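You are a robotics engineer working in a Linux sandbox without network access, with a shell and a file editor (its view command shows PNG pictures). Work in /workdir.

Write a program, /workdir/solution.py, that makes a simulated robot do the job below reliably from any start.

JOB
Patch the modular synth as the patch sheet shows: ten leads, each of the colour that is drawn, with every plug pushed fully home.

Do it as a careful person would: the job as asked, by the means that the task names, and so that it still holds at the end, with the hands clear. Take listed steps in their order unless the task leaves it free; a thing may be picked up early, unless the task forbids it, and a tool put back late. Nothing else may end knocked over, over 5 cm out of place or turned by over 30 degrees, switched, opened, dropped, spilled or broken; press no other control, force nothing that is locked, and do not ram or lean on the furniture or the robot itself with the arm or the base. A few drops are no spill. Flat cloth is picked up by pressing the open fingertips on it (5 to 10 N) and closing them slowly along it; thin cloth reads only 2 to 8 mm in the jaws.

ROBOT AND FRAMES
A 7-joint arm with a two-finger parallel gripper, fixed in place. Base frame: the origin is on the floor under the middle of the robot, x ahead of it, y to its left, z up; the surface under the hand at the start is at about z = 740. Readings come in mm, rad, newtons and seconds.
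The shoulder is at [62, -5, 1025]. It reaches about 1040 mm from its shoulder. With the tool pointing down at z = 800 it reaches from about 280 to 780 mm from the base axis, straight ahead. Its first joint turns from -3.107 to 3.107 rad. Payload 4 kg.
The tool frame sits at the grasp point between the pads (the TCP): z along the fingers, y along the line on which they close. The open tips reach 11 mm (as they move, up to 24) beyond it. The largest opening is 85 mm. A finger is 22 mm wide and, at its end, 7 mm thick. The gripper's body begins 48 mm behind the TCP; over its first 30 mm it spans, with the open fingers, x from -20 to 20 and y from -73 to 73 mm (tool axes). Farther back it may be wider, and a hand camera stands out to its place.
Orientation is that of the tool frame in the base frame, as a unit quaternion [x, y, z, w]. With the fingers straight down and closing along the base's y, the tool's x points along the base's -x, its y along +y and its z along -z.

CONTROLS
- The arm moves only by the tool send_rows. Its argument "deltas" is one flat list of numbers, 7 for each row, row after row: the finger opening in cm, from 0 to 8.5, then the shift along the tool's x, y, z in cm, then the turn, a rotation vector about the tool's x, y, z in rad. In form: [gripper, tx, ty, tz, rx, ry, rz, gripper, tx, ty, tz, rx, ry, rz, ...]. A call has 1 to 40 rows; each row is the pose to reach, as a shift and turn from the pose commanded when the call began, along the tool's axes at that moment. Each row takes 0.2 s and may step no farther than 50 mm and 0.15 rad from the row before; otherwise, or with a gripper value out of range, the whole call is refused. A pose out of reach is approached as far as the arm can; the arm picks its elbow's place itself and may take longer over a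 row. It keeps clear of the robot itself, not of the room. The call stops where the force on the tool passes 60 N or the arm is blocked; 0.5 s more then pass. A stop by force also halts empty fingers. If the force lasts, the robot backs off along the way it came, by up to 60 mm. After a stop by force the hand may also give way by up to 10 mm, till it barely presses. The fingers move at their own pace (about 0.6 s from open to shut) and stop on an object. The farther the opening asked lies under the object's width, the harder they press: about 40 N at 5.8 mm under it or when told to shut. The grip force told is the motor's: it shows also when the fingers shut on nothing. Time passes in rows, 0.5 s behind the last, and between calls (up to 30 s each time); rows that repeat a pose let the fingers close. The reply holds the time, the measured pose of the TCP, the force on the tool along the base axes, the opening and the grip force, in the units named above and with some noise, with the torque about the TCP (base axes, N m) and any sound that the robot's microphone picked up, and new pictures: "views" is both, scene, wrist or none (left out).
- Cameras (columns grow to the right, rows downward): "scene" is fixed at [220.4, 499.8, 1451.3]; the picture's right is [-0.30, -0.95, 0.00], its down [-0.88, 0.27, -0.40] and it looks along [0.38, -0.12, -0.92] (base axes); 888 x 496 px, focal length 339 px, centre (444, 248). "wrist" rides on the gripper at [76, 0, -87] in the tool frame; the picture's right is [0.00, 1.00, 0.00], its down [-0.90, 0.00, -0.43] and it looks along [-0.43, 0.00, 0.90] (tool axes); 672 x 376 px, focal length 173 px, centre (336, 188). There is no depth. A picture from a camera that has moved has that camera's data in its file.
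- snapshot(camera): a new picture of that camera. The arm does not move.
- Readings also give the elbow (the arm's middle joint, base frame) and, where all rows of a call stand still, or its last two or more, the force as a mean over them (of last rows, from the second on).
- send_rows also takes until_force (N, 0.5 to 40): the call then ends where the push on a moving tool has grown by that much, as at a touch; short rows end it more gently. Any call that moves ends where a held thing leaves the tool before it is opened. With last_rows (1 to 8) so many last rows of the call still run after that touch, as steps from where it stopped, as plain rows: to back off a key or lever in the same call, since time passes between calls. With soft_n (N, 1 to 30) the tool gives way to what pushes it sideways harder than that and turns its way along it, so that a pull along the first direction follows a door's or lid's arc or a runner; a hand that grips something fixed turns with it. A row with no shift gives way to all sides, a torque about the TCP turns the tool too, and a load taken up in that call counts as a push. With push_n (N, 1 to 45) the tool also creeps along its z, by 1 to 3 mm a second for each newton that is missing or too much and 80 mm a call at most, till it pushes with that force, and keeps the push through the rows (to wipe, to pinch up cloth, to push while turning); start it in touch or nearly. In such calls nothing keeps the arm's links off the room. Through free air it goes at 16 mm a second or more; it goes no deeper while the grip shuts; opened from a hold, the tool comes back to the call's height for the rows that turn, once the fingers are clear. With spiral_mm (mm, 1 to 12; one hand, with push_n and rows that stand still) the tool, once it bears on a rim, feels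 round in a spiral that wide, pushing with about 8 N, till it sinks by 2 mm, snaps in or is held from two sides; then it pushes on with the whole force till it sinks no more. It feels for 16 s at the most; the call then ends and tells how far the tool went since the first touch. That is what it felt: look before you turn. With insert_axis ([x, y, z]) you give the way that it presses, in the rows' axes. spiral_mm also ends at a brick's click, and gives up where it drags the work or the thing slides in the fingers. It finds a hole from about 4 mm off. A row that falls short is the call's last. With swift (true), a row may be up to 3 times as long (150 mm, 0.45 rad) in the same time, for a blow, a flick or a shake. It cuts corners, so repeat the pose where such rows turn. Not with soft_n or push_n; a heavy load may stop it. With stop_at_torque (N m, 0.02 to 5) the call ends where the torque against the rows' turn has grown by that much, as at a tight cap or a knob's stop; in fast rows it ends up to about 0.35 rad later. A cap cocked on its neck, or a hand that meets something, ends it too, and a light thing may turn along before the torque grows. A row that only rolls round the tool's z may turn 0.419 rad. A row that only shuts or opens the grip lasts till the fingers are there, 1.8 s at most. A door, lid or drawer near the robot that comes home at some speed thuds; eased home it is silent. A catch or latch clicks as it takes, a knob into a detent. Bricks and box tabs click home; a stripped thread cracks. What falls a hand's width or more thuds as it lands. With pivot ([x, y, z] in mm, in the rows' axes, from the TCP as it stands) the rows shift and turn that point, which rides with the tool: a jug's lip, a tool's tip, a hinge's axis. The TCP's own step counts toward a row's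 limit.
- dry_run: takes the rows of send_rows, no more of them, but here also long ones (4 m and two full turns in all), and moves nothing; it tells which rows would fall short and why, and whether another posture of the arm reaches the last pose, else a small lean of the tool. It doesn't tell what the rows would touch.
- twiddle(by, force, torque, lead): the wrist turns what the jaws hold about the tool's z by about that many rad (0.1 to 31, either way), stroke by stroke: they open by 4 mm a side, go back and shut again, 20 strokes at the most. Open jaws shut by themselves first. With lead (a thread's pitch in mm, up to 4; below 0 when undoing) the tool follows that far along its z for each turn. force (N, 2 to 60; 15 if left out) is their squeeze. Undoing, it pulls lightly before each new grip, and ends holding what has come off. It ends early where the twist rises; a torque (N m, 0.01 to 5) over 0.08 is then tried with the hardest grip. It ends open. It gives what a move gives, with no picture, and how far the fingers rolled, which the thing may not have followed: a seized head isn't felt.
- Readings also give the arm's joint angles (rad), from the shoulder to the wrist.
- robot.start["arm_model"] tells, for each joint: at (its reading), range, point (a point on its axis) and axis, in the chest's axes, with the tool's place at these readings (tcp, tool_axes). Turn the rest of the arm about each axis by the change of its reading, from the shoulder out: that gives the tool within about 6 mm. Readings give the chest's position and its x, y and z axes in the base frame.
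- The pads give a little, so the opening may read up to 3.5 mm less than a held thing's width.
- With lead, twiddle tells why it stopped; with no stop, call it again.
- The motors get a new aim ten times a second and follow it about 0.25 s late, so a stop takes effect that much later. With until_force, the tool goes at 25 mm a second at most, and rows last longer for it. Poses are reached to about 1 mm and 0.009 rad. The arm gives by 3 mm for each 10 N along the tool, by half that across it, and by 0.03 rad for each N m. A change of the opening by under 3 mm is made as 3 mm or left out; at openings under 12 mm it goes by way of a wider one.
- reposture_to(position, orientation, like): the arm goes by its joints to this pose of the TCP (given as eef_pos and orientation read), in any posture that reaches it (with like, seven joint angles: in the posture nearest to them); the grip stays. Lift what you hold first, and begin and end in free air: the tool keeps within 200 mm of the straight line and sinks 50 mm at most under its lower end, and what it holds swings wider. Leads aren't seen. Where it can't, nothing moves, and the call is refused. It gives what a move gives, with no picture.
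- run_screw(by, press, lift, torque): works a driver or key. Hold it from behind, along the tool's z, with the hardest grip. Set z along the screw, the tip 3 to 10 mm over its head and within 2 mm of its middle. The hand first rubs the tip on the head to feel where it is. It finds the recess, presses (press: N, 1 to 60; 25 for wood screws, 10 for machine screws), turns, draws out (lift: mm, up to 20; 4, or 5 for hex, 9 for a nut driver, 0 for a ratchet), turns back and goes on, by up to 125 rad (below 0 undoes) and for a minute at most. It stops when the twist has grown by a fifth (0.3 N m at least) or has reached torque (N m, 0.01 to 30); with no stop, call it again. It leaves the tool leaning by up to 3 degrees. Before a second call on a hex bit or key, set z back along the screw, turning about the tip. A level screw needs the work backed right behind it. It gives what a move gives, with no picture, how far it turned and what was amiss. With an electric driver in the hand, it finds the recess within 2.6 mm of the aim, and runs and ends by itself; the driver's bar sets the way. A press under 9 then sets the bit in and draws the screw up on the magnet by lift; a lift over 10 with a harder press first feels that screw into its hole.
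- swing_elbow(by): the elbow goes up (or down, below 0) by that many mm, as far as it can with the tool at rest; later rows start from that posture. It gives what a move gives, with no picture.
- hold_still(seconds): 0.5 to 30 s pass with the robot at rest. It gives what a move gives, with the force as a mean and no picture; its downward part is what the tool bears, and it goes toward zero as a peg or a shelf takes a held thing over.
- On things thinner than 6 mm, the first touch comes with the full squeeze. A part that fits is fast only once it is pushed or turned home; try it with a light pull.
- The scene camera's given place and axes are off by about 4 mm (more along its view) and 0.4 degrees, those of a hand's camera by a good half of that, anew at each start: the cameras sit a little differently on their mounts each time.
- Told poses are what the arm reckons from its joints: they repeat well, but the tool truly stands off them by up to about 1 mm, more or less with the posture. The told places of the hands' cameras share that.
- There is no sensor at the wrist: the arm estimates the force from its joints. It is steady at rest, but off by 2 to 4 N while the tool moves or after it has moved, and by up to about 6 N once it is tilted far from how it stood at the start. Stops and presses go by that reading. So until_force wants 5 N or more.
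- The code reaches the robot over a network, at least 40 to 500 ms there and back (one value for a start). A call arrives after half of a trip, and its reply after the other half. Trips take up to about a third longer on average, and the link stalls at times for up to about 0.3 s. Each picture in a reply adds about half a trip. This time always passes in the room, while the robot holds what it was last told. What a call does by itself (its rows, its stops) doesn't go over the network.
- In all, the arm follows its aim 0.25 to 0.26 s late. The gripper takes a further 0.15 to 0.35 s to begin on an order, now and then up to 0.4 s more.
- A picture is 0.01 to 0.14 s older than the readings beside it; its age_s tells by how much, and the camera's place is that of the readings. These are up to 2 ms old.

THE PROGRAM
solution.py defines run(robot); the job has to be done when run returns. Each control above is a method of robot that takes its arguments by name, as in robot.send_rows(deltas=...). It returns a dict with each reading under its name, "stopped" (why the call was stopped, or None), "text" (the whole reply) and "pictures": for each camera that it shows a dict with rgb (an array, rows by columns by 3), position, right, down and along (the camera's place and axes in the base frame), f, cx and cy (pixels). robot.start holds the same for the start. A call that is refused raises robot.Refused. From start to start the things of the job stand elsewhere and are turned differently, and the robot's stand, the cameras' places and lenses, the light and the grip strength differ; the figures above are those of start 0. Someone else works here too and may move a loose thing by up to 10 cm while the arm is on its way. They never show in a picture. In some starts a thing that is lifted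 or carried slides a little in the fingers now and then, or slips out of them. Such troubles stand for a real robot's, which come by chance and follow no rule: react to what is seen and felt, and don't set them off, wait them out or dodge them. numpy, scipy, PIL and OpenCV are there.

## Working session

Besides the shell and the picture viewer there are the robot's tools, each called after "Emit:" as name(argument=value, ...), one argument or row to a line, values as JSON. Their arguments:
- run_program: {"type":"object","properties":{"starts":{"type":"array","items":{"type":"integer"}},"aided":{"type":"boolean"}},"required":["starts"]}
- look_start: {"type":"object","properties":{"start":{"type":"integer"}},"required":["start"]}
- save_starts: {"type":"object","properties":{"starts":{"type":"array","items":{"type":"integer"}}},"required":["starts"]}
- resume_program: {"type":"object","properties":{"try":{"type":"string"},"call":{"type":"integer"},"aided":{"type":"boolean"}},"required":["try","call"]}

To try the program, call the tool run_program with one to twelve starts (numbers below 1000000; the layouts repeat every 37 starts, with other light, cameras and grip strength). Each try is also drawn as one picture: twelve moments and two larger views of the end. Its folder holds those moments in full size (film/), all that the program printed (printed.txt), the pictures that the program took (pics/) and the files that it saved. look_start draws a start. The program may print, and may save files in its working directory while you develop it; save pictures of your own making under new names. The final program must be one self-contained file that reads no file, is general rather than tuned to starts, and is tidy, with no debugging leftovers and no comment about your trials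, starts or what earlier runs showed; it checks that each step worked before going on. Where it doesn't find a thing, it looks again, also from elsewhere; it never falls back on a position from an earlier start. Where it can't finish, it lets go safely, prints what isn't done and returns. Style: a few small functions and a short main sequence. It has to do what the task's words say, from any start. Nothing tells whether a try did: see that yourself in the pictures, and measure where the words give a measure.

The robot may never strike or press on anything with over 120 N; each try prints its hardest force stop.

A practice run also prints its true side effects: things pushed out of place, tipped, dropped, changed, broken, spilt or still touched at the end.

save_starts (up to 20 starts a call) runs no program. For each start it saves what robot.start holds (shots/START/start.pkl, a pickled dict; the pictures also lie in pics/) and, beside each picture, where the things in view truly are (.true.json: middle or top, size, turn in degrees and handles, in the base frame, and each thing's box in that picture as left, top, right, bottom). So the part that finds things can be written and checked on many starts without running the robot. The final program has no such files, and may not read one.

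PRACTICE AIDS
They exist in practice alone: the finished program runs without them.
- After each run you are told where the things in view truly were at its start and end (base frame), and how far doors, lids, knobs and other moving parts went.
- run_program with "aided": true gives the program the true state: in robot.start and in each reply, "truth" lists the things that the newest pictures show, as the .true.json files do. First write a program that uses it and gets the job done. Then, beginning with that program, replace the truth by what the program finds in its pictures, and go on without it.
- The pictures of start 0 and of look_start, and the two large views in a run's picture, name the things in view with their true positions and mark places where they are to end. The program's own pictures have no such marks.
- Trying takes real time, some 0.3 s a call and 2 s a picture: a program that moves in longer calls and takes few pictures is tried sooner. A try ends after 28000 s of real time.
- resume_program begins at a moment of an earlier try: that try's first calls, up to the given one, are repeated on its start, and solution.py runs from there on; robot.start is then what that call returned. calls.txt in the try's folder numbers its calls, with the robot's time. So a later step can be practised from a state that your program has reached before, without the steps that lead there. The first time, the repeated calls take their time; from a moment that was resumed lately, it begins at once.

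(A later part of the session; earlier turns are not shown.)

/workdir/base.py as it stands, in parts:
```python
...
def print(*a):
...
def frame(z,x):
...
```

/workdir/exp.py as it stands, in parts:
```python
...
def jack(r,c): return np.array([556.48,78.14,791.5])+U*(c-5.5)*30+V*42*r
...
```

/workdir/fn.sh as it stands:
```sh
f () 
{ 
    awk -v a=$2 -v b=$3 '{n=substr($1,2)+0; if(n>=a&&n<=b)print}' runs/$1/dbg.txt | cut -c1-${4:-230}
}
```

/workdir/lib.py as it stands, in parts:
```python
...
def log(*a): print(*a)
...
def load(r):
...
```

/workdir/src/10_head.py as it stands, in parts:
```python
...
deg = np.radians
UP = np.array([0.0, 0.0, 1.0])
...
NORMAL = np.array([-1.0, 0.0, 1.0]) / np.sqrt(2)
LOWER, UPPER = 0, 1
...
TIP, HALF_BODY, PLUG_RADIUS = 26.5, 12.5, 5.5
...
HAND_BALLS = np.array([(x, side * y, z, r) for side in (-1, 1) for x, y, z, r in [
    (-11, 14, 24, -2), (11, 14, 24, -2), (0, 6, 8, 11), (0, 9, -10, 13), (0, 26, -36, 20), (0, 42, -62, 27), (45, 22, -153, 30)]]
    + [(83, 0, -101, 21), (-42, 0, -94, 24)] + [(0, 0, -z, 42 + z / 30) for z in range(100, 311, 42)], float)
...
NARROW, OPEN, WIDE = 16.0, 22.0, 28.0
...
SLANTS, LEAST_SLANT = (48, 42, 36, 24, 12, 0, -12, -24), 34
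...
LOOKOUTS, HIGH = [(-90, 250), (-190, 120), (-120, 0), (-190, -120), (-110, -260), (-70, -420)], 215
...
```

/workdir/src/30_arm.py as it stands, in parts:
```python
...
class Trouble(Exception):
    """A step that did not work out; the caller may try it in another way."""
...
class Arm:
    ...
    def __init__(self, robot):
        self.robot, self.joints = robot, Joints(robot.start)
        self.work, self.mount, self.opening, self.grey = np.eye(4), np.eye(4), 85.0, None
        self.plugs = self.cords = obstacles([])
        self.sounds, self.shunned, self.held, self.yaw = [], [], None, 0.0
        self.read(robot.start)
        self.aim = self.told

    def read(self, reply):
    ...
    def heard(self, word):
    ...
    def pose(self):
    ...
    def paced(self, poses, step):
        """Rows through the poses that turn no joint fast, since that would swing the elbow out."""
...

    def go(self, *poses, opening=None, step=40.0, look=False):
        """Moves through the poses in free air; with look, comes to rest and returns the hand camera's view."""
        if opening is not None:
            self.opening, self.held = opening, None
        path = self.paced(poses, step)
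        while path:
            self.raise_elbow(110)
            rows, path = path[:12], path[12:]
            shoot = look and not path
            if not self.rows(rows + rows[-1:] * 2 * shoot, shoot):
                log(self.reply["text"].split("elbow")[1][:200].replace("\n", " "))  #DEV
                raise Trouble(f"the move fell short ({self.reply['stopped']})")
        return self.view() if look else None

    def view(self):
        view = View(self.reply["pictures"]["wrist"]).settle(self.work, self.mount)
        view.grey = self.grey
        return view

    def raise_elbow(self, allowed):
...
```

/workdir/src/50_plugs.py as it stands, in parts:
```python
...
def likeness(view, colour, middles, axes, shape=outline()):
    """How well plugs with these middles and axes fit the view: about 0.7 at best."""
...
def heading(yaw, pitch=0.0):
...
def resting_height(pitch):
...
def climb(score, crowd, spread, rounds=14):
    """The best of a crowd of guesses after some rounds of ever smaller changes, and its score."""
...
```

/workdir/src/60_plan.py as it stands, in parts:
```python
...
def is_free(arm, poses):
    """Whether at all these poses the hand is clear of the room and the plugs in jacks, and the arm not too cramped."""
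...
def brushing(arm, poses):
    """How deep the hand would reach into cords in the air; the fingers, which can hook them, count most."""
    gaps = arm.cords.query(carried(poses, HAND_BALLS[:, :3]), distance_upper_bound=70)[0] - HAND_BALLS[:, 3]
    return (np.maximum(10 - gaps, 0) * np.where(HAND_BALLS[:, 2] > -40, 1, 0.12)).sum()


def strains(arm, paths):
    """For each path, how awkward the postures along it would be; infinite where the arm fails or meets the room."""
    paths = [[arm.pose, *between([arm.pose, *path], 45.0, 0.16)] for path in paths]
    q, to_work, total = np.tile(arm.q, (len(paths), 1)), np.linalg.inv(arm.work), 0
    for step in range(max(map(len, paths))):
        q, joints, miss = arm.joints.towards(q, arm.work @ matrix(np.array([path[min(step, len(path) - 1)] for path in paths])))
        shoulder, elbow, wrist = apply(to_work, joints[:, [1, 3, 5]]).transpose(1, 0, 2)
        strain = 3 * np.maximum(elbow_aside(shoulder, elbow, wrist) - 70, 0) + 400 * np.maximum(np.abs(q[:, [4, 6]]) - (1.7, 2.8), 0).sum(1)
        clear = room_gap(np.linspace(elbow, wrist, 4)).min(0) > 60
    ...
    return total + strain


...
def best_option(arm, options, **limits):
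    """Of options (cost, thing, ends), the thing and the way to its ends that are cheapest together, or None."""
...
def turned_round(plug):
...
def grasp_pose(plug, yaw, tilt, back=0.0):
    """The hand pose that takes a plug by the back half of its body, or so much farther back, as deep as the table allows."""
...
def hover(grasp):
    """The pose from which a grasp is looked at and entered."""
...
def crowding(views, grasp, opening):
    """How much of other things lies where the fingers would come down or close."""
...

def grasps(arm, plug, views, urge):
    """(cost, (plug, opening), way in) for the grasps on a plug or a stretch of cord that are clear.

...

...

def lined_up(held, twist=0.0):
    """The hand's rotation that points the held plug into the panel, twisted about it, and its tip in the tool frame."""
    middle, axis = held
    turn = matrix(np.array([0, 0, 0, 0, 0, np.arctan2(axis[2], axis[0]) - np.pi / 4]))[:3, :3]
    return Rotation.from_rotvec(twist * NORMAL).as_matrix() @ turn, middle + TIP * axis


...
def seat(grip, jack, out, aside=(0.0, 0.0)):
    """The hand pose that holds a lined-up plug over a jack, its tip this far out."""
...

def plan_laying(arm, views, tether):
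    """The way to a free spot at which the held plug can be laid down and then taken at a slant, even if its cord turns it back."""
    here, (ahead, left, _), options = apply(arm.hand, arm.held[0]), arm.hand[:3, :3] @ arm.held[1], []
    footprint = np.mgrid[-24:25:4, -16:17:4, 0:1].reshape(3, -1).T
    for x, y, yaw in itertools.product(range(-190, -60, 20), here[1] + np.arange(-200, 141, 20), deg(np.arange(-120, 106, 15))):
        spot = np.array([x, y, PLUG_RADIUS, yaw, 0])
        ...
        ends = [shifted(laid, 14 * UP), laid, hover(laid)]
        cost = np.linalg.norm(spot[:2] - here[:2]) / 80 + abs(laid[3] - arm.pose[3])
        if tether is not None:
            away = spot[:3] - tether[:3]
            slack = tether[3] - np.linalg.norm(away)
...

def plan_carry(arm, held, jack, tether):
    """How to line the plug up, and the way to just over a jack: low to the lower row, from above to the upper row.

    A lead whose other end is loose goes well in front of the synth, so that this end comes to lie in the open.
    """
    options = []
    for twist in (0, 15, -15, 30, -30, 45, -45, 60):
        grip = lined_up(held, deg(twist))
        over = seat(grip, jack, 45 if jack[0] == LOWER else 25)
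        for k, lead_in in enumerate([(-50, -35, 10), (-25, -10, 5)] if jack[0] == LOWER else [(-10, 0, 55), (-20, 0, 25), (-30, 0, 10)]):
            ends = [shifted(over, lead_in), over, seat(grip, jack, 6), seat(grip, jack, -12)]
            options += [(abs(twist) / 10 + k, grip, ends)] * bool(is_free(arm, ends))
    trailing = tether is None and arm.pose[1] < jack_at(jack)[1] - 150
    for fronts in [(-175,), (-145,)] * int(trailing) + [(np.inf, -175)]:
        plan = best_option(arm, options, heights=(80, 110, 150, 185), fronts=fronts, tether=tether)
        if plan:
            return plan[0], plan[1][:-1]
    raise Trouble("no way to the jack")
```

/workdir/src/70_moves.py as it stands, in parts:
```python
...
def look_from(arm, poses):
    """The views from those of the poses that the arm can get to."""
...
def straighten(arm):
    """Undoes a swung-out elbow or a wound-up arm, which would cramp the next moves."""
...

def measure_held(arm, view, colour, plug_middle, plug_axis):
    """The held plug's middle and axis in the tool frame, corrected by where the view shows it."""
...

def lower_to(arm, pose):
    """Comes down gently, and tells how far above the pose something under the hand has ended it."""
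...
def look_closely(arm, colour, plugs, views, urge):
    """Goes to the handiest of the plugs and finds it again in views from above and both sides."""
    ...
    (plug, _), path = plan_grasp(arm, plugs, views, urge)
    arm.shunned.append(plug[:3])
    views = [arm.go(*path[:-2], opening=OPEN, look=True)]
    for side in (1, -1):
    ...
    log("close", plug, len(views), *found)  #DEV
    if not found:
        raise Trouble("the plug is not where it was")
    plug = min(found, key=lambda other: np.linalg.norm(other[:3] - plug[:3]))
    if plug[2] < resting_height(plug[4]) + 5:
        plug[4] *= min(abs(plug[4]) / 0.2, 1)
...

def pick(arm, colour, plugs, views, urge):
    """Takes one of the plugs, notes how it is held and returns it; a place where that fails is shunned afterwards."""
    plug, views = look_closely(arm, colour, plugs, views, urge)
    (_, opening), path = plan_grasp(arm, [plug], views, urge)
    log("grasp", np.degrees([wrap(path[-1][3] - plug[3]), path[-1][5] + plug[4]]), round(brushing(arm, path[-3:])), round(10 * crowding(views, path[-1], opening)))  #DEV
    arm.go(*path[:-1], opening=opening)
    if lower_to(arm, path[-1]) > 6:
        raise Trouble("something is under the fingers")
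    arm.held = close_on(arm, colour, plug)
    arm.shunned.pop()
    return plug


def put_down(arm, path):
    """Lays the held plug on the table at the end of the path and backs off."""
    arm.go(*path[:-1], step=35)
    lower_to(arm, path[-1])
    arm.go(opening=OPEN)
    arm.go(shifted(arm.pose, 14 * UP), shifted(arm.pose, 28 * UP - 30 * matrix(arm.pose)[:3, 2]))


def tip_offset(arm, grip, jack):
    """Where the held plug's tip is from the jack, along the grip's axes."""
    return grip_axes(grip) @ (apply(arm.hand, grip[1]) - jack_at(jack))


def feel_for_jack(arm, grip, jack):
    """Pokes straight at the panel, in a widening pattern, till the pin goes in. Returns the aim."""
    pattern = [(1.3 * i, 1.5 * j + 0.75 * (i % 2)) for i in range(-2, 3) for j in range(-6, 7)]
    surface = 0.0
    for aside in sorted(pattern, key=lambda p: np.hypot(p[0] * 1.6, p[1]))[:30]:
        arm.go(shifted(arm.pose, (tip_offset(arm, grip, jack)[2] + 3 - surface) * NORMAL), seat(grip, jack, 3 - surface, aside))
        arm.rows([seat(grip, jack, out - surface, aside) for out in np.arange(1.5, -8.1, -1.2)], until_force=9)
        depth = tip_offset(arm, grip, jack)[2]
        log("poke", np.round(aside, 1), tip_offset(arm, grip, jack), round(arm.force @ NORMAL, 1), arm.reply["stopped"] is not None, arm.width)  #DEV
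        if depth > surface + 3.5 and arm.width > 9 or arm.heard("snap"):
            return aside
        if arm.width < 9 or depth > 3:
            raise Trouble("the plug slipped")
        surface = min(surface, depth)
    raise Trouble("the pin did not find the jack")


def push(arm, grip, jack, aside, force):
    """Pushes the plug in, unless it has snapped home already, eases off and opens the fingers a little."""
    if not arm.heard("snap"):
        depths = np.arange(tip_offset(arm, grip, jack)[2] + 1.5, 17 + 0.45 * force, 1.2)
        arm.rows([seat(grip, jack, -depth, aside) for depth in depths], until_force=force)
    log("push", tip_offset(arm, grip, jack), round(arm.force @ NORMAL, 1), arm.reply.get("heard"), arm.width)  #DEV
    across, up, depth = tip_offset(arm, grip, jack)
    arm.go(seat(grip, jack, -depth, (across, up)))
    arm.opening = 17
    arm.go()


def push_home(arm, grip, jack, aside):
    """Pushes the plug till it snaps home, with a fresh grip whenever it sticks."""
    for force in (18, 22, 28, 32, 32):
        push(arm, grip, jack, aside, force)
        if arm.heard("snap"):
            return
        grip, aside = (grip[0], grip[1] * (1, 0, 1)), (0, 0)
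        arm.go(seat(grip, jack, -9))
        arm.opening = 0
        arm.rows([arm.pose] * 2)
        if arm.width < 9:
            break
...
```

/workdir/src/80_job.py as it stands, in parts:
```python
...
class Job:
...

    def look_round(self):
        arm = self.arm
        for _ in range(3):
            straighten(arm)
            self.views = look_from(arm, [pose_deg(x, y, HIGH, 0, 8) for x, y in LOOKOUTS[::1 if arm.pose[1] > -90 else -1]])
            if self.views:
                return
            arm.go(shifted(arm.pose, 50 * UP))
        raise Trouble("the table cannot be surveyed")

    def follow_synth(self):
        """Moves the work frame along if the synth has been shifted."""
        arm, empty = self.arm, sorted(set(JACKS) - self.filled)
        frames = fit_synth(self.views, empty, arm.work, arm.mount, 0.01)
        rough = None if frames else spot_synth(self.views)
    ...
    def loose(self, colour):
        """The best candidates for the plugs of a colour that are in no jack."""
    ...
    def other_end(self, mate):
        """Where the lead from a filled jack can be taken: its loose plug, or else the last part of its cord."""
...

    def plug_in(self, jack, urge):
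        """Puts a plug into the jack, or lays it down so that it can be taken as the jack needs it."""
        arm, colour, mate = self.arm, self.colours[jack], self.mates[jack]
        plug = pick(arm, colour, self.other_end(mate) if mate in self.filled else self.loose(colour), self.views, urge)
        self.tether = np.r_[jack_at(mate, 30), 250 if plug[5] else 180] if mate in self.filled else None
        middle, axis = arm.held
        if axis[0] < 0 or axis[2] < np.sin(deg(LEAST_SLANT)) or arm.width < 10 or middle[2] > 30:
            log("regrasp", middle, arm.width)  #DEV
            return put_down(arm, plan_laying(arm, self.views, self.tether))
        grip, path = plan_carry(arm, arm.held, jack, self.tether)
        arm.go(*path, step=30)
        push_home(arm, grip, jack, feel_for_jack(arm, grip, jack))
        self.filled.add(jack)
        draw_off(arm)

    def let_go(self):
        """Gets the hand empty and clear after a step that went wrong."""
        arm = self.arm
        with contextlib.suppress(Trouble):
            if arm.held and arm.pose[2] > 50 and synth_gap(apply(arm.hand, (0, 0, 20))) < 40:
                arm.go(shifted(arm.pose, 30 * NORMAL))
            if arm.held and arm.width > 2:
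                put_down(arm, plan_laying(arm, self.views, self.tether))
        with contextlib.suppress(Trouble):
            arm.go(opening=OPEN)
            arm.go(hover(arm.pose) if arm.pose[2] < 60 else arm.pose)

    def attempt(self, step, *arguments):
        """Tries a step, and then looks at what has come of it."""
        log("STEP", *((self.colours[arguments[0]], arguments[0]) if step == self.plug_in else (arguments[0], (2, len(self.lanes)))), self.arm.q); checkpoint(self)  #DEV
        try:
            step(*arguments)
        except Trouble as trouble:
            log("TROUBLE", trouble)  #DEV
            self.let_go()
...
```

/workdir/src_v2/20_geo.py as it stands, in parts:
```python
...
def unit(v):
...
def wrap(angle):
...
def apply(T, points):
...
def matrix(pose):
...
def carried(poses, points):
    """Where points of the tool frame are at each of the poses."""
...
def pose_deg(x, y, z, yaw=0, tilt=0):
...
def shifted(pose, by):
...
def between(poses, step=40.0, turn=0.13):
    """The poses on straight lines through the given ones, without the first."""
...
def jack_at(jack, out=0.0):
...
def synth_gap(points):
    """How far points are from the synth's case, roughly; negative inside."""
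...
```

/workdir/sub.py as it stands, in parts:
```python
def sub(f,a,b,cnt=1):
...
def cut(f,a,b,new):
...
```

```bash
cd /workdir && python3 t37.py 019_start1 1352 1362 1400 | cut -c1-130; python3 show.py 019_start1 2 1 1364w:200,100,480,290 1407w:336,0,672,188 1409w:200,0,536,188 1411w:100,0,436,188; python3 - <<'E'
import glob,re,numpy as np,collections
R=collections.defaultdict(list)
for d in glob.glob('/workdir/runs/019*'):
    for b in open(d+'/dbg.txt').read().split(' STEP ')[1:]:
        m=re.search(r'held \[([^\]]*)\] (\S+)',b)
        if m and 'poke' in b: R[b.split()[0]].append((float(m[2]),float(m[1].split()[0])))
for c,v in R.items(): v=np.array(v); print(c,np.sort(v[:,0])[:6],np.percentile(v[:,1],[0,10,50,90,100]))
E
```

```text
1362 send_ 6 6 [-216. -257.   28. -129.   -0.   34.] F [-0. -3.  1.] M [ 0.4  0.1 -0.1] w 22.3   
1363 send_ 2  [-216. -257.   28. -129.   -0.   34.] F [-0. -3.  1.] M [ 0.4  0.1 -0.1] w 10.8   
1364 send_ 5  [-196. -233.   87. -129.   -0.   34.] F [-2. -3. -3.] M [ 0.3 -0.1  0. ] w 10.8 P  
1366 send_ 12  [ -88. -121.  152.  -51.    0.   16.] F [-2. -3. -2.] M [ 0.4 -0.3  0.1] w 10.8   
1367 send_ 11  [  7. -46. 127.  -0.   0.   3.] F [-3. -2. -1.] M [ 0.2 -0.2 -0. ] w 10.8   
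1368 send_ 2  [  8. -46. 125.  -0.   0.   3.] F [-2. -2. -1.] M [ 0.2 -0.2 -0.1] w 10.8   
1369 send_ 8 9 [ 14. -46. 119.  -0.   0.   3.] F [-7. -3.  2.] M [ 0.2 -0.2  0. ] w 10.8   
1370 send_ 16 18 [ 19. -46. 114.   0.   0.   3.] F [-5. -2. -0.] M [ 0.2 -0.1  0.2] w 10.8   stopped in row 15: the force on the t
1371 send_ 1  [ 19. -46. 114.   0.   0.   3.] F [-4. -1. -1.] M [ 0.2 -0.1  0.2] w 10.8   
1372 send_ 1  [ 21. -47. 114.  -0.   0.   3.] F [-1. -2. -1.] M [ 0.1 -0.2 -0. ] w 16.7   
1373 send_ 1  [ 19. -45. 116.  -0.   0.   3.] F [-1. -2. -2.] M [ 0.3 -0.1  0. ] w 16.7   
1374 send_ 2  [ 19. -46. 116.  -0.   0.   3.] F [-1. -2. -2.] M [ 0.3 -0.1  0. ] w 10.8   
1375 send_ 13 22 [ 20. -46. 113.  -0.   0.   3.] F [-3. -3.  1.] M [ 0.4 -0.   0.1] w 10.8   stopped in row 12: the force on the t
1376 send_ 1  [ 20. -46. 113.  -0.   0.   3.] F [-3. -2.  2.] M [ 0.4 -0.   0.1] w 10.8   
1377 send_ 1  [ 21. -47. 113.   0.   0.   3.] F [-0. -2. -0.] M [ 0.3 -0.1  0.1] w 16.7   
1378 send_ 1  [ 19. -46. 117.  -0.   0.   3.] F [-0. -2. -2.] M [ 0.2 -0.1 -0. ] w 16.7   
1379 send_ 2  [ 19. -46. 116.   0.   0.   3.] F [-1. -2. -2.] M [ 0.2 -0.   0. ] w 10.8   
1380 send_ 15 28 [ 23. -46. 112.   0.  -0.   3.] F [-3. -3.  3.] M [ 0.3 -0.1  0. ] w 10.8   stopped in row 15: the force on the t
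1381 send_ 1  [ 23. -46. 112.   0.   0.   3.] F [-3. -2.  3.] M [ 0.3 -0.1  0. ] w 10.8   
1382 send_ 1  [ 23. -46. 112.   0.   0.   3.] F [-1. -1.  0.] M [0.2 0.  0. ] w 16.7   
1383 send_ 1  [ 19. -46. 116.  -0.  -0.   3.] F [-0. -2. -1.] M [ 0.3  0.1 -0.1] w 16.7   
1384 send_ 2  [ 18. -46. 116.  -0.  -0.   3.] F [-1. -2. -2.] M [ 0.3  0.1 -0. ] w 10.8   
1385 send_ 17 32 [ 23. -46. 111.   0.  -0.   2.] F [-5. -2.  4.] M [ 0.2 -0.1  0.1] w 10.8   stopped in row 17: the force on the t
1386 send_ 1  [ 22. -46. 111.   0.  -0.   3.] F [-4. -1.  3.] M [ 0.2 -0.1  0.2] w 10.8   
1387 send_ 1  [ 23. -47. 110.   0.  -0.   3.] F [-3. -0.  2.] M [ 0.1 -0.   0.1] w 16.7   
1388 send_ 1  [ 19. -46. 116.   0.  -0.   3.] F [-1. -2. -1.] M [ 0.5 -0.  -0.1] w 16.7   
1389 send_ 2  [ 19. -46. 116.   0.  -0.   3.] F [-1. -2. -1.] M [ 0.5 -0.  -0. ] w 10.8   
1390 send_ 16 32 [ 23. -46. 112.   0.  -0.   2.] F [-5. -3.  3.] M [ 0.4 -0.1 -0. ] w 10.8   stopped in row 16: the force on the t
1391 send_ 1  [ 22. -46. 111.   0.  -0.   3.] F [-4. -2.  2.] M [ 0.4 -0.1  0.1] w 10.8   
1392 send_ 1  [ 23. -46. 111.  -0.   0.   3.] F [-3. -1.  2.] M [ 0.4 -0.1 -0. ] w 16.7   
1393 send_ 1  [ 19. -46. 115.  -0.   0.   3.] F [-0. -2. -1.] M [ 0.3  0.1 -0.1] w 16.7   
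1394 send_ 2  [ 19. -46. 115.  -0.   0.   3.] F [-0. -3. -1.] M [ 0.3  0.  -0.1] w 10.8   
1395 send_ 1  [ -3. -46. 137.  -0.   0.   3.] F [-0. -1. -1.] M [0.2 0.1 0. ] w 10.8   
1397 send_ 12  [-135.  -20.  179.  -64.    0.   17.] F [ 1. -3. -2.] M [0.2 0.2 0.1] w 10.8   
1398 send_ 9  [-188.  -10.   37.  -90.   -0.   48.] F [ 1. -3. -0.] M [0.3 0.3 0.1] w 10.8   
1399 send_ 6 6 [-188.  -10.   25.  -90.   -0.   48.] F [ 1. -2.  4.] M [0.4 0.3 0. ] w 10.8   
1400 send_ 1  [-188.  -10.   24.  -90.    0.   48.] F [ 0. -2.  4.] M [ 0.4  0.3 -0.1] w 21.6   
yellow [0.49 0.59 0.63 0.64 0.65 0.65] [-0.26   0.116  0.46   1.013  1.73 ]
white [0.47 0.51 0.53 0.54 0.54 0.58] [-0.56  -0.084  0.805  1.654  2.29 ]
blue [0.64 0.67 0.67 0.68 0.7  0.72] [-0.59 -0.15  0.47  1.64  7.7 ]
red [0.34 0.75 0.75 0.76 0.78 0.8 ] [-0.14   0.05   0.525  1.62   2.12 ]
green [0.18 0.64 0.7  0.71 0.72 0.72] [-9.99  -0.182  0.28   0.818  1.02 ]
```

View /workdir/v/a.png

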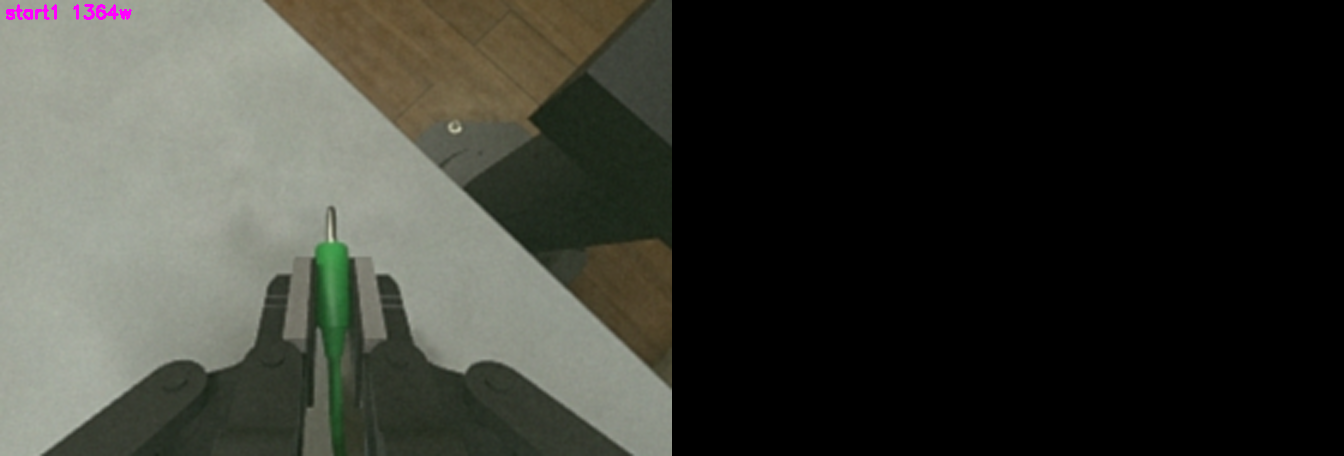

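```bash
cd /workdir && python3 t37.py 019_start0 1137 1156 1166 | cut -c1-130; python3 - <<'E'
from rp import *
L=load('019_start0'); print(L[1162][2]['text'][:900]); print(L[1161][2]['joint angles'])
L=load('019_start4'); print(L[623][2]['text'][:1200])
E
. ./fn.sh; f 019_start23 57 70 170; cat sub.py
```

```text
1156 send_ 2  [ 11. -57. 126. -23.  21. -13.] F [-0. -1.  2.] M [-0.   0.  -0.1] w 10.8   
1157 send_ 2  [ 13. -57. 124. -23.  21. -13.] F [ 1. -2.  2.] M [ 0.2  0.2 -0. ] w 10.8   
1158 send_ 8 9 [ 19. -56. 117. -23.  21. -14.] F [-3. -0.  3.] M [0.2 0.1 0. ] w 10.8   
1159 send_ 15 18 [ 24. -56. 112. -22.  21. -14.] F [-15.  -2.  16.] M [0.3 0.4 0.1] w 10.8  snap 
1160 send_ 1  [ 24. -56. 112. -23.  21. -13.] F [-3. -0.  4.] M [ 0.3  0.  -0. ] w 10.8   
1161 send_ 1  [ 25. -56. 111. -23.  21. -14.] F [-1.  0.  3.] M [ 0.4  0.  -0.1] w 16.4   
1162 send_ 12  [ 25. -63. 125. -23.  20. -13.] F [-0. -2.  1.] M [ 0.4 -0.  -0.1] w 16.8   
1163 send_ 1  [ 25. -63. 126. -22.  20. -13.] F [-1. -2.  1.] M [ 0.4 -0.  -0.2] w 21.7   
1164 send_ 1  [ 25. -63. 126. -22.  20. -13.] F [-0. -2.  1.] M [ 0.4 -0.1 -0.2] w 21.7   
1166 send_ 12  [-14.  40. 260.   9.  -0.  11.] F [ 1. -2.  0.] M [ 0.4  0.3 -0.1] w 21.7   
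clock: 1884.2
eef_pos: [564.8, 468.7, 865.4]
orientation: [0.958, 0.196, -0.142, -0.153]
ft_force: [1.2, -1.8, 1.1]
torque: [0.28, 0.26, -0.15]
grip_width: 16.8
gripper_force: 0.1
joint angles: [0.571, 1.403, -0.634, 0.028, 0.223, 1.848, -0.271]
elbow: [411.9, 218.1, 1099.1]
out of reach, approached as far as the arm can: row 1 (row 1: joint 4 at its end (1 is at the shoulder); short by 19.0 mm and 0.0 rad)
joints allow a turn about the tool's z of: [2.793, -3.316]
chest position: [-0.1, 0.0, 1024.9]
chest axes: [[1.0, 0.0, 0.0], [0.0, 1.0, 0.0], [0.0, 0.0, 1.0]]
[0.546, 1.382, -0.644, 0.148, 0.218, 1.765, -0.286]
clock: 1202.5
eef_pos: [460.3, 448.5, 853.9]
orientation: [0.921, 0.381, -0.076, 0.03]
ft_force: [-2.5, -3.7, -2.4]
torque: [0.25, -0.13, 0.21]
grip_width: 10.7
gripper_force: 28.2
joint angles: [0.649, 1.052, -0.531, 0.873, 0.424, 1.471, -0.269]
elbow: [353.9, 215.1, 1235.9]
joints allow a turn about the tool's z of: [3.142, -3.491]
chest position: [-0.1, -0.0, 1024.7]
chest axes: [[1.0, 0.0, 0.0], [0.0, 1.0, 0.0], [0.0, 0.0, 1.0]]
heard: snap
stopped in row 16: the force on the tool changed by as much as was asked; the commanded pose now lies on the row's line, as far along as the tool got
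[57 105s 104r] fit [ 0.06 -0.16  0.   -0.  ] 105 0.11
[57 105s 104r] loose red [129.43 290.63   9.03   2.75   0.76] [113.59 261.24   7.9    2.7    0.72] [ -74.51 -297.35    6.72   -0.07    0.61] [ -77.02 -331.51    6.33   -0
[57 105s 104r] STEP red (2, 4) [ 1.35  0.61  0.1   1.32  0.    1.1  -0.44]
[59 111s 109r] swing 126 [ 1.77  1.04  0.66  1.52  0.11  0.04 -0.9 ]
[61 117s 112r] close [129.43 290.63   9.03   2.75  -0.32   0.76] 1 [129.89 291.37   8.26   2.68  -0.25   0.77] [129.63 291.32   8.93   2.68  -0.28   0.77]
[62 117s 112r] grasp [-150.     32.13] 0 20
[64 123s 116r] lowered False [-0.    0.26 -0.41] [ 1.85 -1.29  1.  ]
[66 126s 121r] held [-4.04  2.56 -0.06] 0.43 11.1
[66 126s 122r] TROUBLE no way to a lane
def sub(f,a,b,cnt=1):
    import glob
    f=glob.glob(f'/workdir/src/{f}*')[0]
    s=open(f).read(); assert a in s,(f,a); open(f,'w').write(s.replace(a,b,cnt))
def cut(f,a,b,new):
    import glob
    f=glob.glob(f'/workdir/src/{f}*')[0]
    s=open(f).read(); i=s.index(a); j=s.index(b,i) if b else len(s); open(f,'w').write(s[:i]+new+s[j:])
```

```bash
cd /workdir && rm -rf src_v3 && cp -r src src_v3 && cat > e5.py <<'E'
from sub import *
# ---- arm
sub('30','self.sounds, self.shunned, self.held, self.yaw = [], [], None, 0.0','self.sounds, self.shunned, self.held, self.wary, self.yaw = [], [], None, False, 0.0')
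cut('30','    def go(self','    def view(self','''    def cord_gaps(self, poses):
        """How far each ball of the hand is from the cords in the air, at each of the poses."""
        return self.cords.query(carried(poses, HAND_BALLS[:, :3]), distance_upper_bound=80)[0] - HAND_BALLS[:, 3]

    def go(self, *poses, opening=None, step=40.0, look=False):
        """Moves through the poses; with look, comes to rest and returns the hand camera's view.

        Where a cord could tug at the synth, the hand goes slowly and gives up at a light pull.
        """
        self.opening = opening or self.opening
        path = self.paced(poses, step)
        while path:
            self.raise_elbow(110)
            rows, path = path[:12], path[12:]
            shoot = look and not path
            guard = poses and (self.wary or self.held and self.cords.n > 1 or self.cord_gaps(rows).min() < 15)
            if not self.rows(rows + rows[-1:] * 2 * shoot, shoot, **({"until_force": 9} if guard else {})):
                log(self.reply["text"].split("elbow")[1][:200].replace("\\n", " "), self.pose, self.force)  #DEV
                self.wary = True
                raise Trouble(f"the move fell short ({self.reply['stopped']})")
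        return self.view() if look else None

    def grip(self, opening):
        self.opening = opening
        self.rows([self.pose] * (1 if opening else 2))

''')
# ---- planning
cut('60','    gaps = arm.cords.query','\n\n\ndef strains','''    return (np.maximum(10 - arm.cord_gaps(poses), 0) * np.where(HAND_BALLS[:, 2] > -40, 1, 0.12)).sum()''')
cut('60','def grasps(','def lined_up','''def way_in(arm, grasp, sliding):
    """How much a grasp's entry brushes cords, and the entry: from above, or sliding in under them from the plug's tip."""
    raised = shifted(grasp, 14 * UP)
    above, front = ([start, raised, grasp] for start in (hover(grasp), shifted(raised, 80 * heading(grasp[3]))))
    entries = [(brushing(arm, between([above[0], *above], 20.0)), above)]
    if sliding and entries[0][0] > 8 and is_free(arm, front):
        entries.append((4 + brushing(arm, between([front[0], *front], 20.0)) / 3, front))
    return min(entries, key=lambda entry: entry[0])


def grasps(arm, plug, views, urge, sliding):
    """(cost, (plug, opening), way in) for the grasps on a plug or a stretch of cord that are clear.

    The urge is how much is given for a grasp that will do for a jack: slanted and on the plug's body.
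    """
    bearing, askew = arm.bearing(plug), [(skew, 27 * bool(plug[5])) for skew in range(-40, 41, 20)]
    holds = askew + [(skew, 0) for skew in range(-30, 31, 10) if plug[5]]
    failures = sum(np.linalg.norm(place - plug[:3]) < 20 for place in arm.shunned)
    for backwards, slant, (skew, tail) in itertools.product((False, True), SLANTS, holds):
        taken, thin = turned_round(plug) if backwards else plug, tail or not plug[5]
        yaw = bearing + wrap(taken[3] + deg(skew) - bearing)
        grasp = grasp_pose(taken, yaw, deg(slant) - taken[4] * (not backwards), -tail if backwards else tail)
        if abs(yaw - bearing) < deg(150) and is_free(arm, [hover(grasp), grasp]):
            fits = urge and slant >= LEAST_SLANT and not (backwards or thin)
            cost = (48 - slant) / 12 if fits else urge + abs(slant - 12) / 24 + backwards + tail / 9 + 6 * (not plug[5])
            crowd, opening = min((crowding(views, grasp, opening) + 0.15 * (opening != OPEN), opening)
                                 for opening in (NARROW, OPEN, WIDE) if opening > (10 if thin else 15) + 0.4 * abs(skew))
            brush, way = way_in(arm, grasp, sliding and fits)
            cost += (skew / (20 if thin else 10)) ** 2 + crowd * (3 + 2 * crowd) * (1 + failures) + brush / 4 + 3 * failures
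            yield cost, (plug, opening), way


def plan_grasp(arm, plugs, views, urge, sliding=False):
    """The best grasp within reach on one of the plugs: (plug, opening), and the way down.

    Plugs on the left come first, and those that point away from the robot, whose leads will trail in front.
    """
    if not plugs:
        raise Trouble("no plug is seen")
    merits = np.array([plug[1] / 25 + 2 * np.cos(plug[3]) for plug in plugs])
    real = np.array([plug[5] > 0 for plug in plugs])
    handicaps = real * (merits.max(where=real, initial=-99) - merits)
    plan = best_option(arm, [(cost + handicap + (handicap / 4) ** 3, *rest) for plug, handicap in zip(plugs, handicaps)
                             for cost, *rest in grasps(arm, plug, views, urge, sliding)])
    if not plan:
        raise Trouble("no way to take the lead")
    return plan


''')
sub('60','def plan_laying(arm, views, tether):','def plan_laying(arm, views, tether, twins=()):')
sub('60','''even if its cord turns it back."""''','''even if its cord turns it back.

    The twins are the directions in which other plugs lie close by; it is not laid over them.
    """''')
sub('60','''abs(laid[3] - arm.pose[3])
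''','''abs(laid[3] - arm.pose[3])
        cost += sum(max((spot[:2] - here[:2]) @ twin, 0) for twin in twins) / 12
''')
cut('60','def plan_carry',None,'''def plan_carry(arm, held, jack, tether):
    """How to line the plug up, and the way to just over a jack: low to the lower row, from above to the upper row.

    A lead whose other end is loose goes well in front of the synth, so that this end comes to lie in the open.
    One that has to cross its own cord does so high over its first plug, where the cord cannot wind round the fingers.
    """
    crosses = tether is not None and tether[1] < jack_at(jack)[1]
    crossing, options = [pose_deg(-40, tether[1] - 45, 210, -25, 28)] if crosses else [], []
    for twist in (0, 15, -15, 30, -30, 45, -45, 60):
        grip = lined_up(held, deg(twist))
        over = seat(grip, jack, 45 if jack[0] == LOWER else 25)
        for k, lead_in in enumerate([(-50, -35, 10), (-25, -10, 5)] if jack[0] == LOWER else [(-10, 0, 55), (-25, 0, 40), (-30, 0, 15)]):
            ends = [*crossing, shifted(over, lead_in), over, seat(grip, jack, 6), seat(grip, jack, -12)]
            options += [(abs(twist) / 10 + k, grip, ends)] * bool(is_free(arm, ends))
    trailing = tether is None and arm.pose[1] < jack_at(jack)[1] - 150
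    for fronts in [(-175,), (-145,)] * int(trailing) + [(np.inf, -175)]:
        plan = best_option(arm, options, heights=(80, 110, 150, 185), fronts=fronts, tether=tether)
        if plan:
            return plan[0][0], plan[1][:-2]
    raise Trouble("no way to the jack")
''')
sub('60','''def lined_up(held, twist=0.0):
    """The hand's rotation that points the held plug into the panel, twisted about it, and its tip in the tool frame."""
    middle, axis = held
    turn = matrix(np.array([0, 0, 0, 0, 0, np.arctan2(axis[2], axis[0]) - np.pi / 4]))[:3, :3]
    return Rotation.from_rotvec(twist * NORMAL).as_matrix() @ turn, middle + TIP * axis
''','''def tip_of(held):
    return held[0] + TIP * held[1]


def lined_up(held, twist):
    """A grip: the hand's rotation that points the held plug into the panel, twisted about it, and its tip in the tool frame."""
    turn = matrix(np.array([0, 0, 0, 0, 0, np.arctan2(held[1][2], held[1][0]) - np.pi / 4]))[:3, :3]
    return Rotation.from_rotvec(twist * NORMAL).as_matrix() @ turn, tip_of(held)
''')
# ---- moves
cut('70','def measure_held','def lower_to','''def check_hold(arm, colour, least=0.0):
    """Looks at the held plug and notes if it has slid along the fingers by at least so much. Tells whether it is seen."""
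    view, hand, aside = arm.go(look=True), arm.hand, np.array([0, 1, 0])
    middle, axis = arm.held[0] * (1, 0, 1), unit(arm.held[1] * (1, 0, 1))

    def moved(x):
        return middle + x[..., :1] * axis + x[..., 1:2] * aside, unit(axis + x[..., 2:] * aside)

    def score(x):
        middles, axes = moved(x)
        return likeness(view, colour, apply(hand, middles), axes @ hand[:3, :3].T) - 10 * x[:, 2] ** 2 - 0.0003 * x[:, 0] ** 2

    x, fit = climb(score, np.outer(np.arange(-22, 15), (1, 0, 0)), np.array([1.5, 0.8, 0.03]))
    log("held" if not least else "again", x, round(fit, 2), arm.width)  #DEV
    if fit > 0.35 and abs(x[0]) >= least:
        arm.held = moved(x)
    return fit > 0.35


def fit_for_jack(arm):
    """Whether the plug is held by its body and at a slant, with its front standing out of the fingers."""
    middle, axis = arm.held
    return arm.width >= 10 and axis[0] > 0 and axis[2] > np.sin(deg(LEAST_SLANT)) and middle[2] < 30 and ((11, 0, 24) - middle) @ axis < HALF_BODY + 1


def close_on(arm, plug):
    """Shuts the fingers on a plug and notes its middle and axis in the tool frame."""
    arm.grip(0)
    if not 2.0 < arm.width < 12.2:
        raise Trouble(f"the fingers closed to {arm.width} mm, not on one plug")
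    to_tool = np.linalg.inv(arm.hand)
    arm.held = apply(to_tool, plug[:3]) * (1, 0, 1), unit(to_tool[:3, :3] @ heading(*plug[3:5]) * (1, 0, 1))


''')
sub('70','if plug[2] < resting_height(plug[4]) + 5:','if plug[2] < resting_height(plug[4]) + 9 - 2 * len(views):')
cut('70','def pick(','def tip_offset','''def pick(arm, colour, plugs, views, urge):
    """Takes one of the plugs and returns it, leaving by the way that the hand came; a place where that fails is shunned."""
    plug, views = look_closely(arm, colour, plugs, views, urge)
    (_, opening), path = plan_grasp(arm, [plug], views, urge, sliding=True)
    log("grasp", np.degrees([wrap(path[-1][3] - plug[3]), path[-1][5] + plug[4]]), round(brushing(arm, path[-3:])), round(10 * crowding(views, path[-1], opening)), "SLIDE" * int(path[-3][2] < path[-2][2] + 1))  #DEV
    arm.go(*path[:-1], opening=opening)
    try:
        if lower_to(arm, path[-1]) > 6:
            raise Trouble("something is under the fingers")
        close_on(arm, plug)
    except Trouble:
        arm.shunned.append(plug[:3])
        arm.grip(opening)
        raise
    finally:
        arm.go(path[-2], path[-3])
    return plug


def put_down(arm, path):
    """Lays the held plug on the table at the end of the path and backs off."""
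    arm.go(*path[:-1], step=35)
    lower_to(arm, path[-1])
    arm.grip(OPEN)
    arm.held = None
    arm.go(shifted(arm.pose, 14 * UP), shifted(arm.pose, 28 * UP - 30 * matrix(arm.pose)[:3, 2]))


''')
sub('70','    arm.shunned.append(plug[:3])\n    views = [arm.go','    views = [arm.go')
sub('70','''    if not found:
        raise Trouble("the plug is not''','''    if not found:
        arm.shunned += [plug[:3]] * 2
        raise Trouble("the plug is not''')
cut('70','def feel_for_jack',None,'''def feel_for_jack(arm, grip, jack):
    """Pokes straight at the panel, in a widening pattern, till the pin goes in. Returns the aim."""
    pattern = [(1.3 * i, 1.5 * j + 0.75 * (i % 2)) for i in range(-2, 3) for j in range(-7, 8)]
    surface = 0.0
    for aside in sorted(pattern, key=lambda p: np.hypot(2.8 * p[0], p[1]))[:34]:
        drawn = shifted(arm.pose, max(tip_offset(arm, grip, jack)[2] + 3 - surface, 0) * NORMAL)
        arm.rows(between([arm.pose, drawn, seat(grip, jack, 3 - surface, aside)], 8.0))
        arm.rows([seat(grip, jack, out - surface, aside) for out in np.arange(1.5, -8.1, -1.2)], until_force=9)
        depth = tip_offset(arm, grip, jack)[2]
        log("poke", np.round(aside, 1), tip_offset(arm, grip, jack), round(arm.force @ NORMAL, 1), arm.reply["stopped"] is not None, arm.width)  #DEV
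        if arm.width < 9 or depth < -12:
            raise Trouble("the plug slipped or is held up")
        if depth > surface + 3 or arm.heard("snap"):
            return aside
        surface = min(surface, depth)
    raise Trouble("the pin did not find the jack")


def push(arm, grip, jack, aside, force):
    """Pushes the plug in, unless it has snapped home already, eases off and opens the fingers a little."""
    if not arm.heard("snap"):
        depths = np.arange(tip_offset(arm, grip, jack)[2] + 1.5, 17 + 0.45 * force, 1.2)
        arm.rows([seat(grip, jack, -depth, aside) for depth in depths], until_force=force)
    log("push", tip_offset(arm, grip, jack), round(arm.force @ NORMAL, 1), arm.reply.get("heard"), arm.width)  #DEV
    across, up, depth = tip_offset(arm, grip, jack)
    arm.rows([seat(grip, jack, -depth, (across, up))])
    arm.grip(17)


def push_home(arm, grip, jack, aside):
    """Pushes the plug till it snaps home, with a fresh grip whenever it sticks."""
    for force in (18, 22, 28, 32, 32):
        push(arm, grip, jack, aside, force)
        if arm.heard("snap"):
            return
        grip, aside = (grip[0], grip[1] * (1, 0, 1)), (0, 0)
        arm.rows([seat(grip, jack, -9)])
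        arm.grip(0)
        if arm.width < 9:
            break
    raise Trouble("the plug did not snap in")


def draw_off(arm):
    """Takes the open fingers off a plug in its jack, and warily up out of the cords' reach."""
    clear = shifted(arm.pose, 16 * NORMAL - 24 * matrix(arm.pose)[:3, 2])
    arm.held, arm.wary = None, True
    arm.go(clear, pose_deg(clear[0] - 20, clear[1], HIGH + 45, 0, 15))
    arm.wary = False


def wriggle(arm, roll, tilt):
    """Gives slack to a cord that has caught the empty hand, narrows and turns the hand, and draws it back."""
    slack = np.r_[arm.pose[:3] - 20 * UP, 0.7 * arm.pose[3] - 0.4, deg(roll), deg(tilt)]
    with contextlib.suppress(Trouble):
        if is_free(arm, slack):
            arm.go(slack, opening=10)
        arm.go(shifted(arm.pose, 30 * UP - 60 * matrix(arm.pose)[:3, 2]))
''')
# ---- job
cut('80','    def look_round','    def follow_synth','''    def look_round(self):
        arm = self.arm
        for roll, tilt in WRIGGLES:
            with contextlib.suppress(Trouble):
                straighten(arm)
                self.views = look_from(arm, [pose_deg(x, y, HIGH, 0, 8) for x, y in LOOKOUTS[::1 if arm.pose[1] > -90 else -1]])
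                if self.views:
                    arm.wary = False
                    return
            log("WRIGGLE")  #DEV
            wriggle(arm, roll, tilt)
        raise Trouble("the hand does not come free to survey the table")

''')
cut('80','    def plug_in','    def attempt','''    def plug_in(self, jack, urge):
        """Puts a plug into the jack, or lays it down so that it can be taken as the jack needs it."""
        arm, colour, mate = self.arm, self.colours[jack], self.mates[jack]
        plugs = self.other_end(mate) if mate in self.filled else self.loose(colour)
        self.tether = np.r_[jack_at(mate, 30), 180] if mate in self.filled else None
        plug = pick(arm, colour, plugs, self.views, urge)
        if plug[5] and mate in self.filled:
            self.tether[3] = 250
        if not (fit_for_jack(arm) and check_hold(arm, colour) and fit_for_jack(arm)):
            log("regrasp", arm.held[0], arm.width)  #DEV
            twins = [unit((other - plug)[:2]) for other in plugs if other[5] and 10 < np.linalg.norm((other - plug)[:2]) < 80]
            return put_down(arm, plan_laying(arm, self.views, self.tether, twins))
        turn, path = plan_carry(arm, arm.held, jack, self.tether)
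        arm.go(*path, step=30)
        check_hold(arm, colour, 2.5)
        if not fit_for_jack(arm):
            raise Trouble("the plug has slid in the fingers")
        grip = turn, tip_of(arm.held)
        push_home(arm, grip, jack, feel_for_jack(arm, grip, jack))
        self.filled.add(jack)
        draw_off(arm)

    def let_go(self):
        """Gets the hand empty after a step that went wrong."""
        arm = self.arm
        with contextlib.suppress(Trouble):
            if arm.held and arm.pose[2] > 50 and synth_gap(apply(arm.hand, (0, 0, 20))) < 40:
                arm.go(shifted(arm.pose, 30 * NORMAL))
            if arm.held and arm.width > 2:
                put_down(arm, plan_laying(arm, self.views, self.tether))
        arm.grip(OPEN)
        arm.held = None

''')
sub('10','URGES = ','WRIGGLES = [(0, -15), (-30, 10), (30, 10), (0, 35), (0, 0)]\nURGES = ')
E
python3 e5.py && python3 build.py dev && cat rep.py cordlib.py lib.py | head -80
```

```text
import sys,re,glob
# compact report of runs: rep.py 013 [-v]
for d in sorted(glob.glob(f'/workdir/runs/{sys.argv[1]}*')):
    out=[];cur=None
    T=open(d+'/dbg.txt').read().split('\n')
    for l in T:
        m=re.match(r'\[(\d+) (\d+)s (\d+)r\] (\S+) ?(.*)',l)
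        if not m: continue
        n,t,r,k,rest=m.groups()
        if k=='STEP':
            j=re.search(r'\((\d), (\d+)\)',rest); out.append(f"\n  {n}:{rest[0]}{'LUP'[int(j[1])]}{j[2]}"); 
        elif not out: continue
        elif k=='grasp': out.append(' g'+','.join(f'{float(x):.0f}' for x in re.findall(r'-?[\d.]+',rest)))
        elif k=='regrasp': out.append(' RG')
        elif k=='poke': out.append('.')
        elif k=='push': v=re.findall(r'-?[\d.]+',rest); out.append(f' p({float(v[0]):.1f},{float(v[1]):.1f},{float(v[2]):.0f})')
        elif k=='HEARD' and rest!='snap': out.append(f' <{n}:{rest}>')
        elif k=='TROUBLE': out.append(f' !{n}:{rest[:38]}!')
        elif k in('EMPTY','SHIFTED','RELOCATE'): out.append(f' <{n}:{k}{rest}>')
        elif k=='DONE': out.append(' DONE')
        elif k=='Traceback': out.append(' CRASH '+T[-3][:100])
    s=''.join(out)
    if '-v' not in sys.argv:
        ls=s.split('\n'); s='\n'.join(l for l in ls if re.search(r'[!<]|\.\.\.|DONE|CRASH',l))
        s=f' steps {len(ls)-1} RG {"".join(ls).count("RG")}\n'+s
    print(d.split('/')[-1],f'{t}s {r}r',s)
from lib import *
import lib
def views_of(run,calls,state):
    st=pickle.load(open(state,'rb'))[1]; L=load(run); out=[]
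    for c in calls:
        v=View(dec(L[c][2])['pictures']['wrist']).settle(st['work'],st['mount']); v.grey=st['grey']; out.append(v)
    return out
BGR=dict(red=(0,0,230),yellow=(0,190,230),green=(0,160,0),blue=(230,80,0),white=(255,255,255))
def plot(cords,extra=(),s=1.0):
    top=np.full((int(380*s),int(700*s),3),110,np.uint8); side=np.full((int(380*s),int(260*s),3),110,np.uint8)
    T=lambda p:(int((350-p[1])*s),int((80-p[0])*s)); S=lambda p:(int((10+p[2])*s),int((80-p[0])*s))
    for x in range(-300,80,50): cv2.line(top,T((x,350,0)),T((x,-350,0)),(125,)*3); cv2.line(side,S((x,0,0)),S((x,0,250)),(125,)*3); cv2.putText(top,str(x),T((x,350,0)),0,.35,(0,0,0))
    for y in range(-300,350,100): cv2.line(top,T((80,y,0)),T((-300,y,0)),(125,)*3); cv2.putText(top,str(y),T((-295,y,0)),0,.35,(0,0,0))
    for z in range(0,250,50): cv2.line(side,S((80,0,z)),S((-300,0,z)),(125,)*3); cv2.putText(side,str(z),S((-295,0,z)),0,.35,(0,0,0))
    for j in JACKS: cv2.circle(top,T(jack_at(j)),2,(0,0,0)); cv2.circle(side,S(jack_at(j)),2,(0,0,0))
    for c,P in cords.items():
        for p in P: cv2.circle(top,T(p),1,BGR[c],-1); cv2.circle(side,S(p),1,BGR[c],-1)
    for p in extra: cv2.circle(top,T(p),3,(255,0,255)); cv2.circle(side,S(p),3,(255,0,255))
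    return np.hstack([top,np.zeros((top.shape[0],4,3),np.uint8),side])
import pickle,glob,sys,time,cv2,numpy as np,build
from mont import mont
np.set_printoptions(suppress=True,linewidth=200,precision=2)
def log(*a): print(*a)
def checkpoint(j): pass
def keep(j): pass
def resumed(j): return False
exec(compile(build.source(),"SRC","exec"))
def rundir(r): return ([d for d in [f'/workdir/runs/{r}'] if glob.glob(d)] or sorted(glob.glob(f'/workdir/runs/*{r}')) or sorted(glob.glob(f'/workdir/runs/{r}*')))[-1]
def load(r):
    out=[]; f=open(rundir(r)+'/rec.pkl','rb')
    while True:
        try: out.append(pickle.load(f))
        except Exception: return out
def dec(o):
    o=dict(o)
    if o.get('pictures'): o['pictures']={k:{**p,'rgb':cv2.imdecode(p['rgb'],1)} for k,p in o['pictures'].items()}
    return o
class End(BaseException): pass
class Replay:
    class Refused(Exception): pass
    def __init__(s,r,stop=10**9): s.L=load(r); s.start=dec(s.L[0][2]); s.n=0; s.stop=stop
    def __getattr__(s,name):
        def call(**kw):
            s.n+=1
            if s.n>=len(s.L) or s.n>s.stop: raise End()
            assert s.L[s.n][0]==name,(s.n,name,s.L[s.n][0])
            return dec(s.L[s.n][2])
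        return call
```

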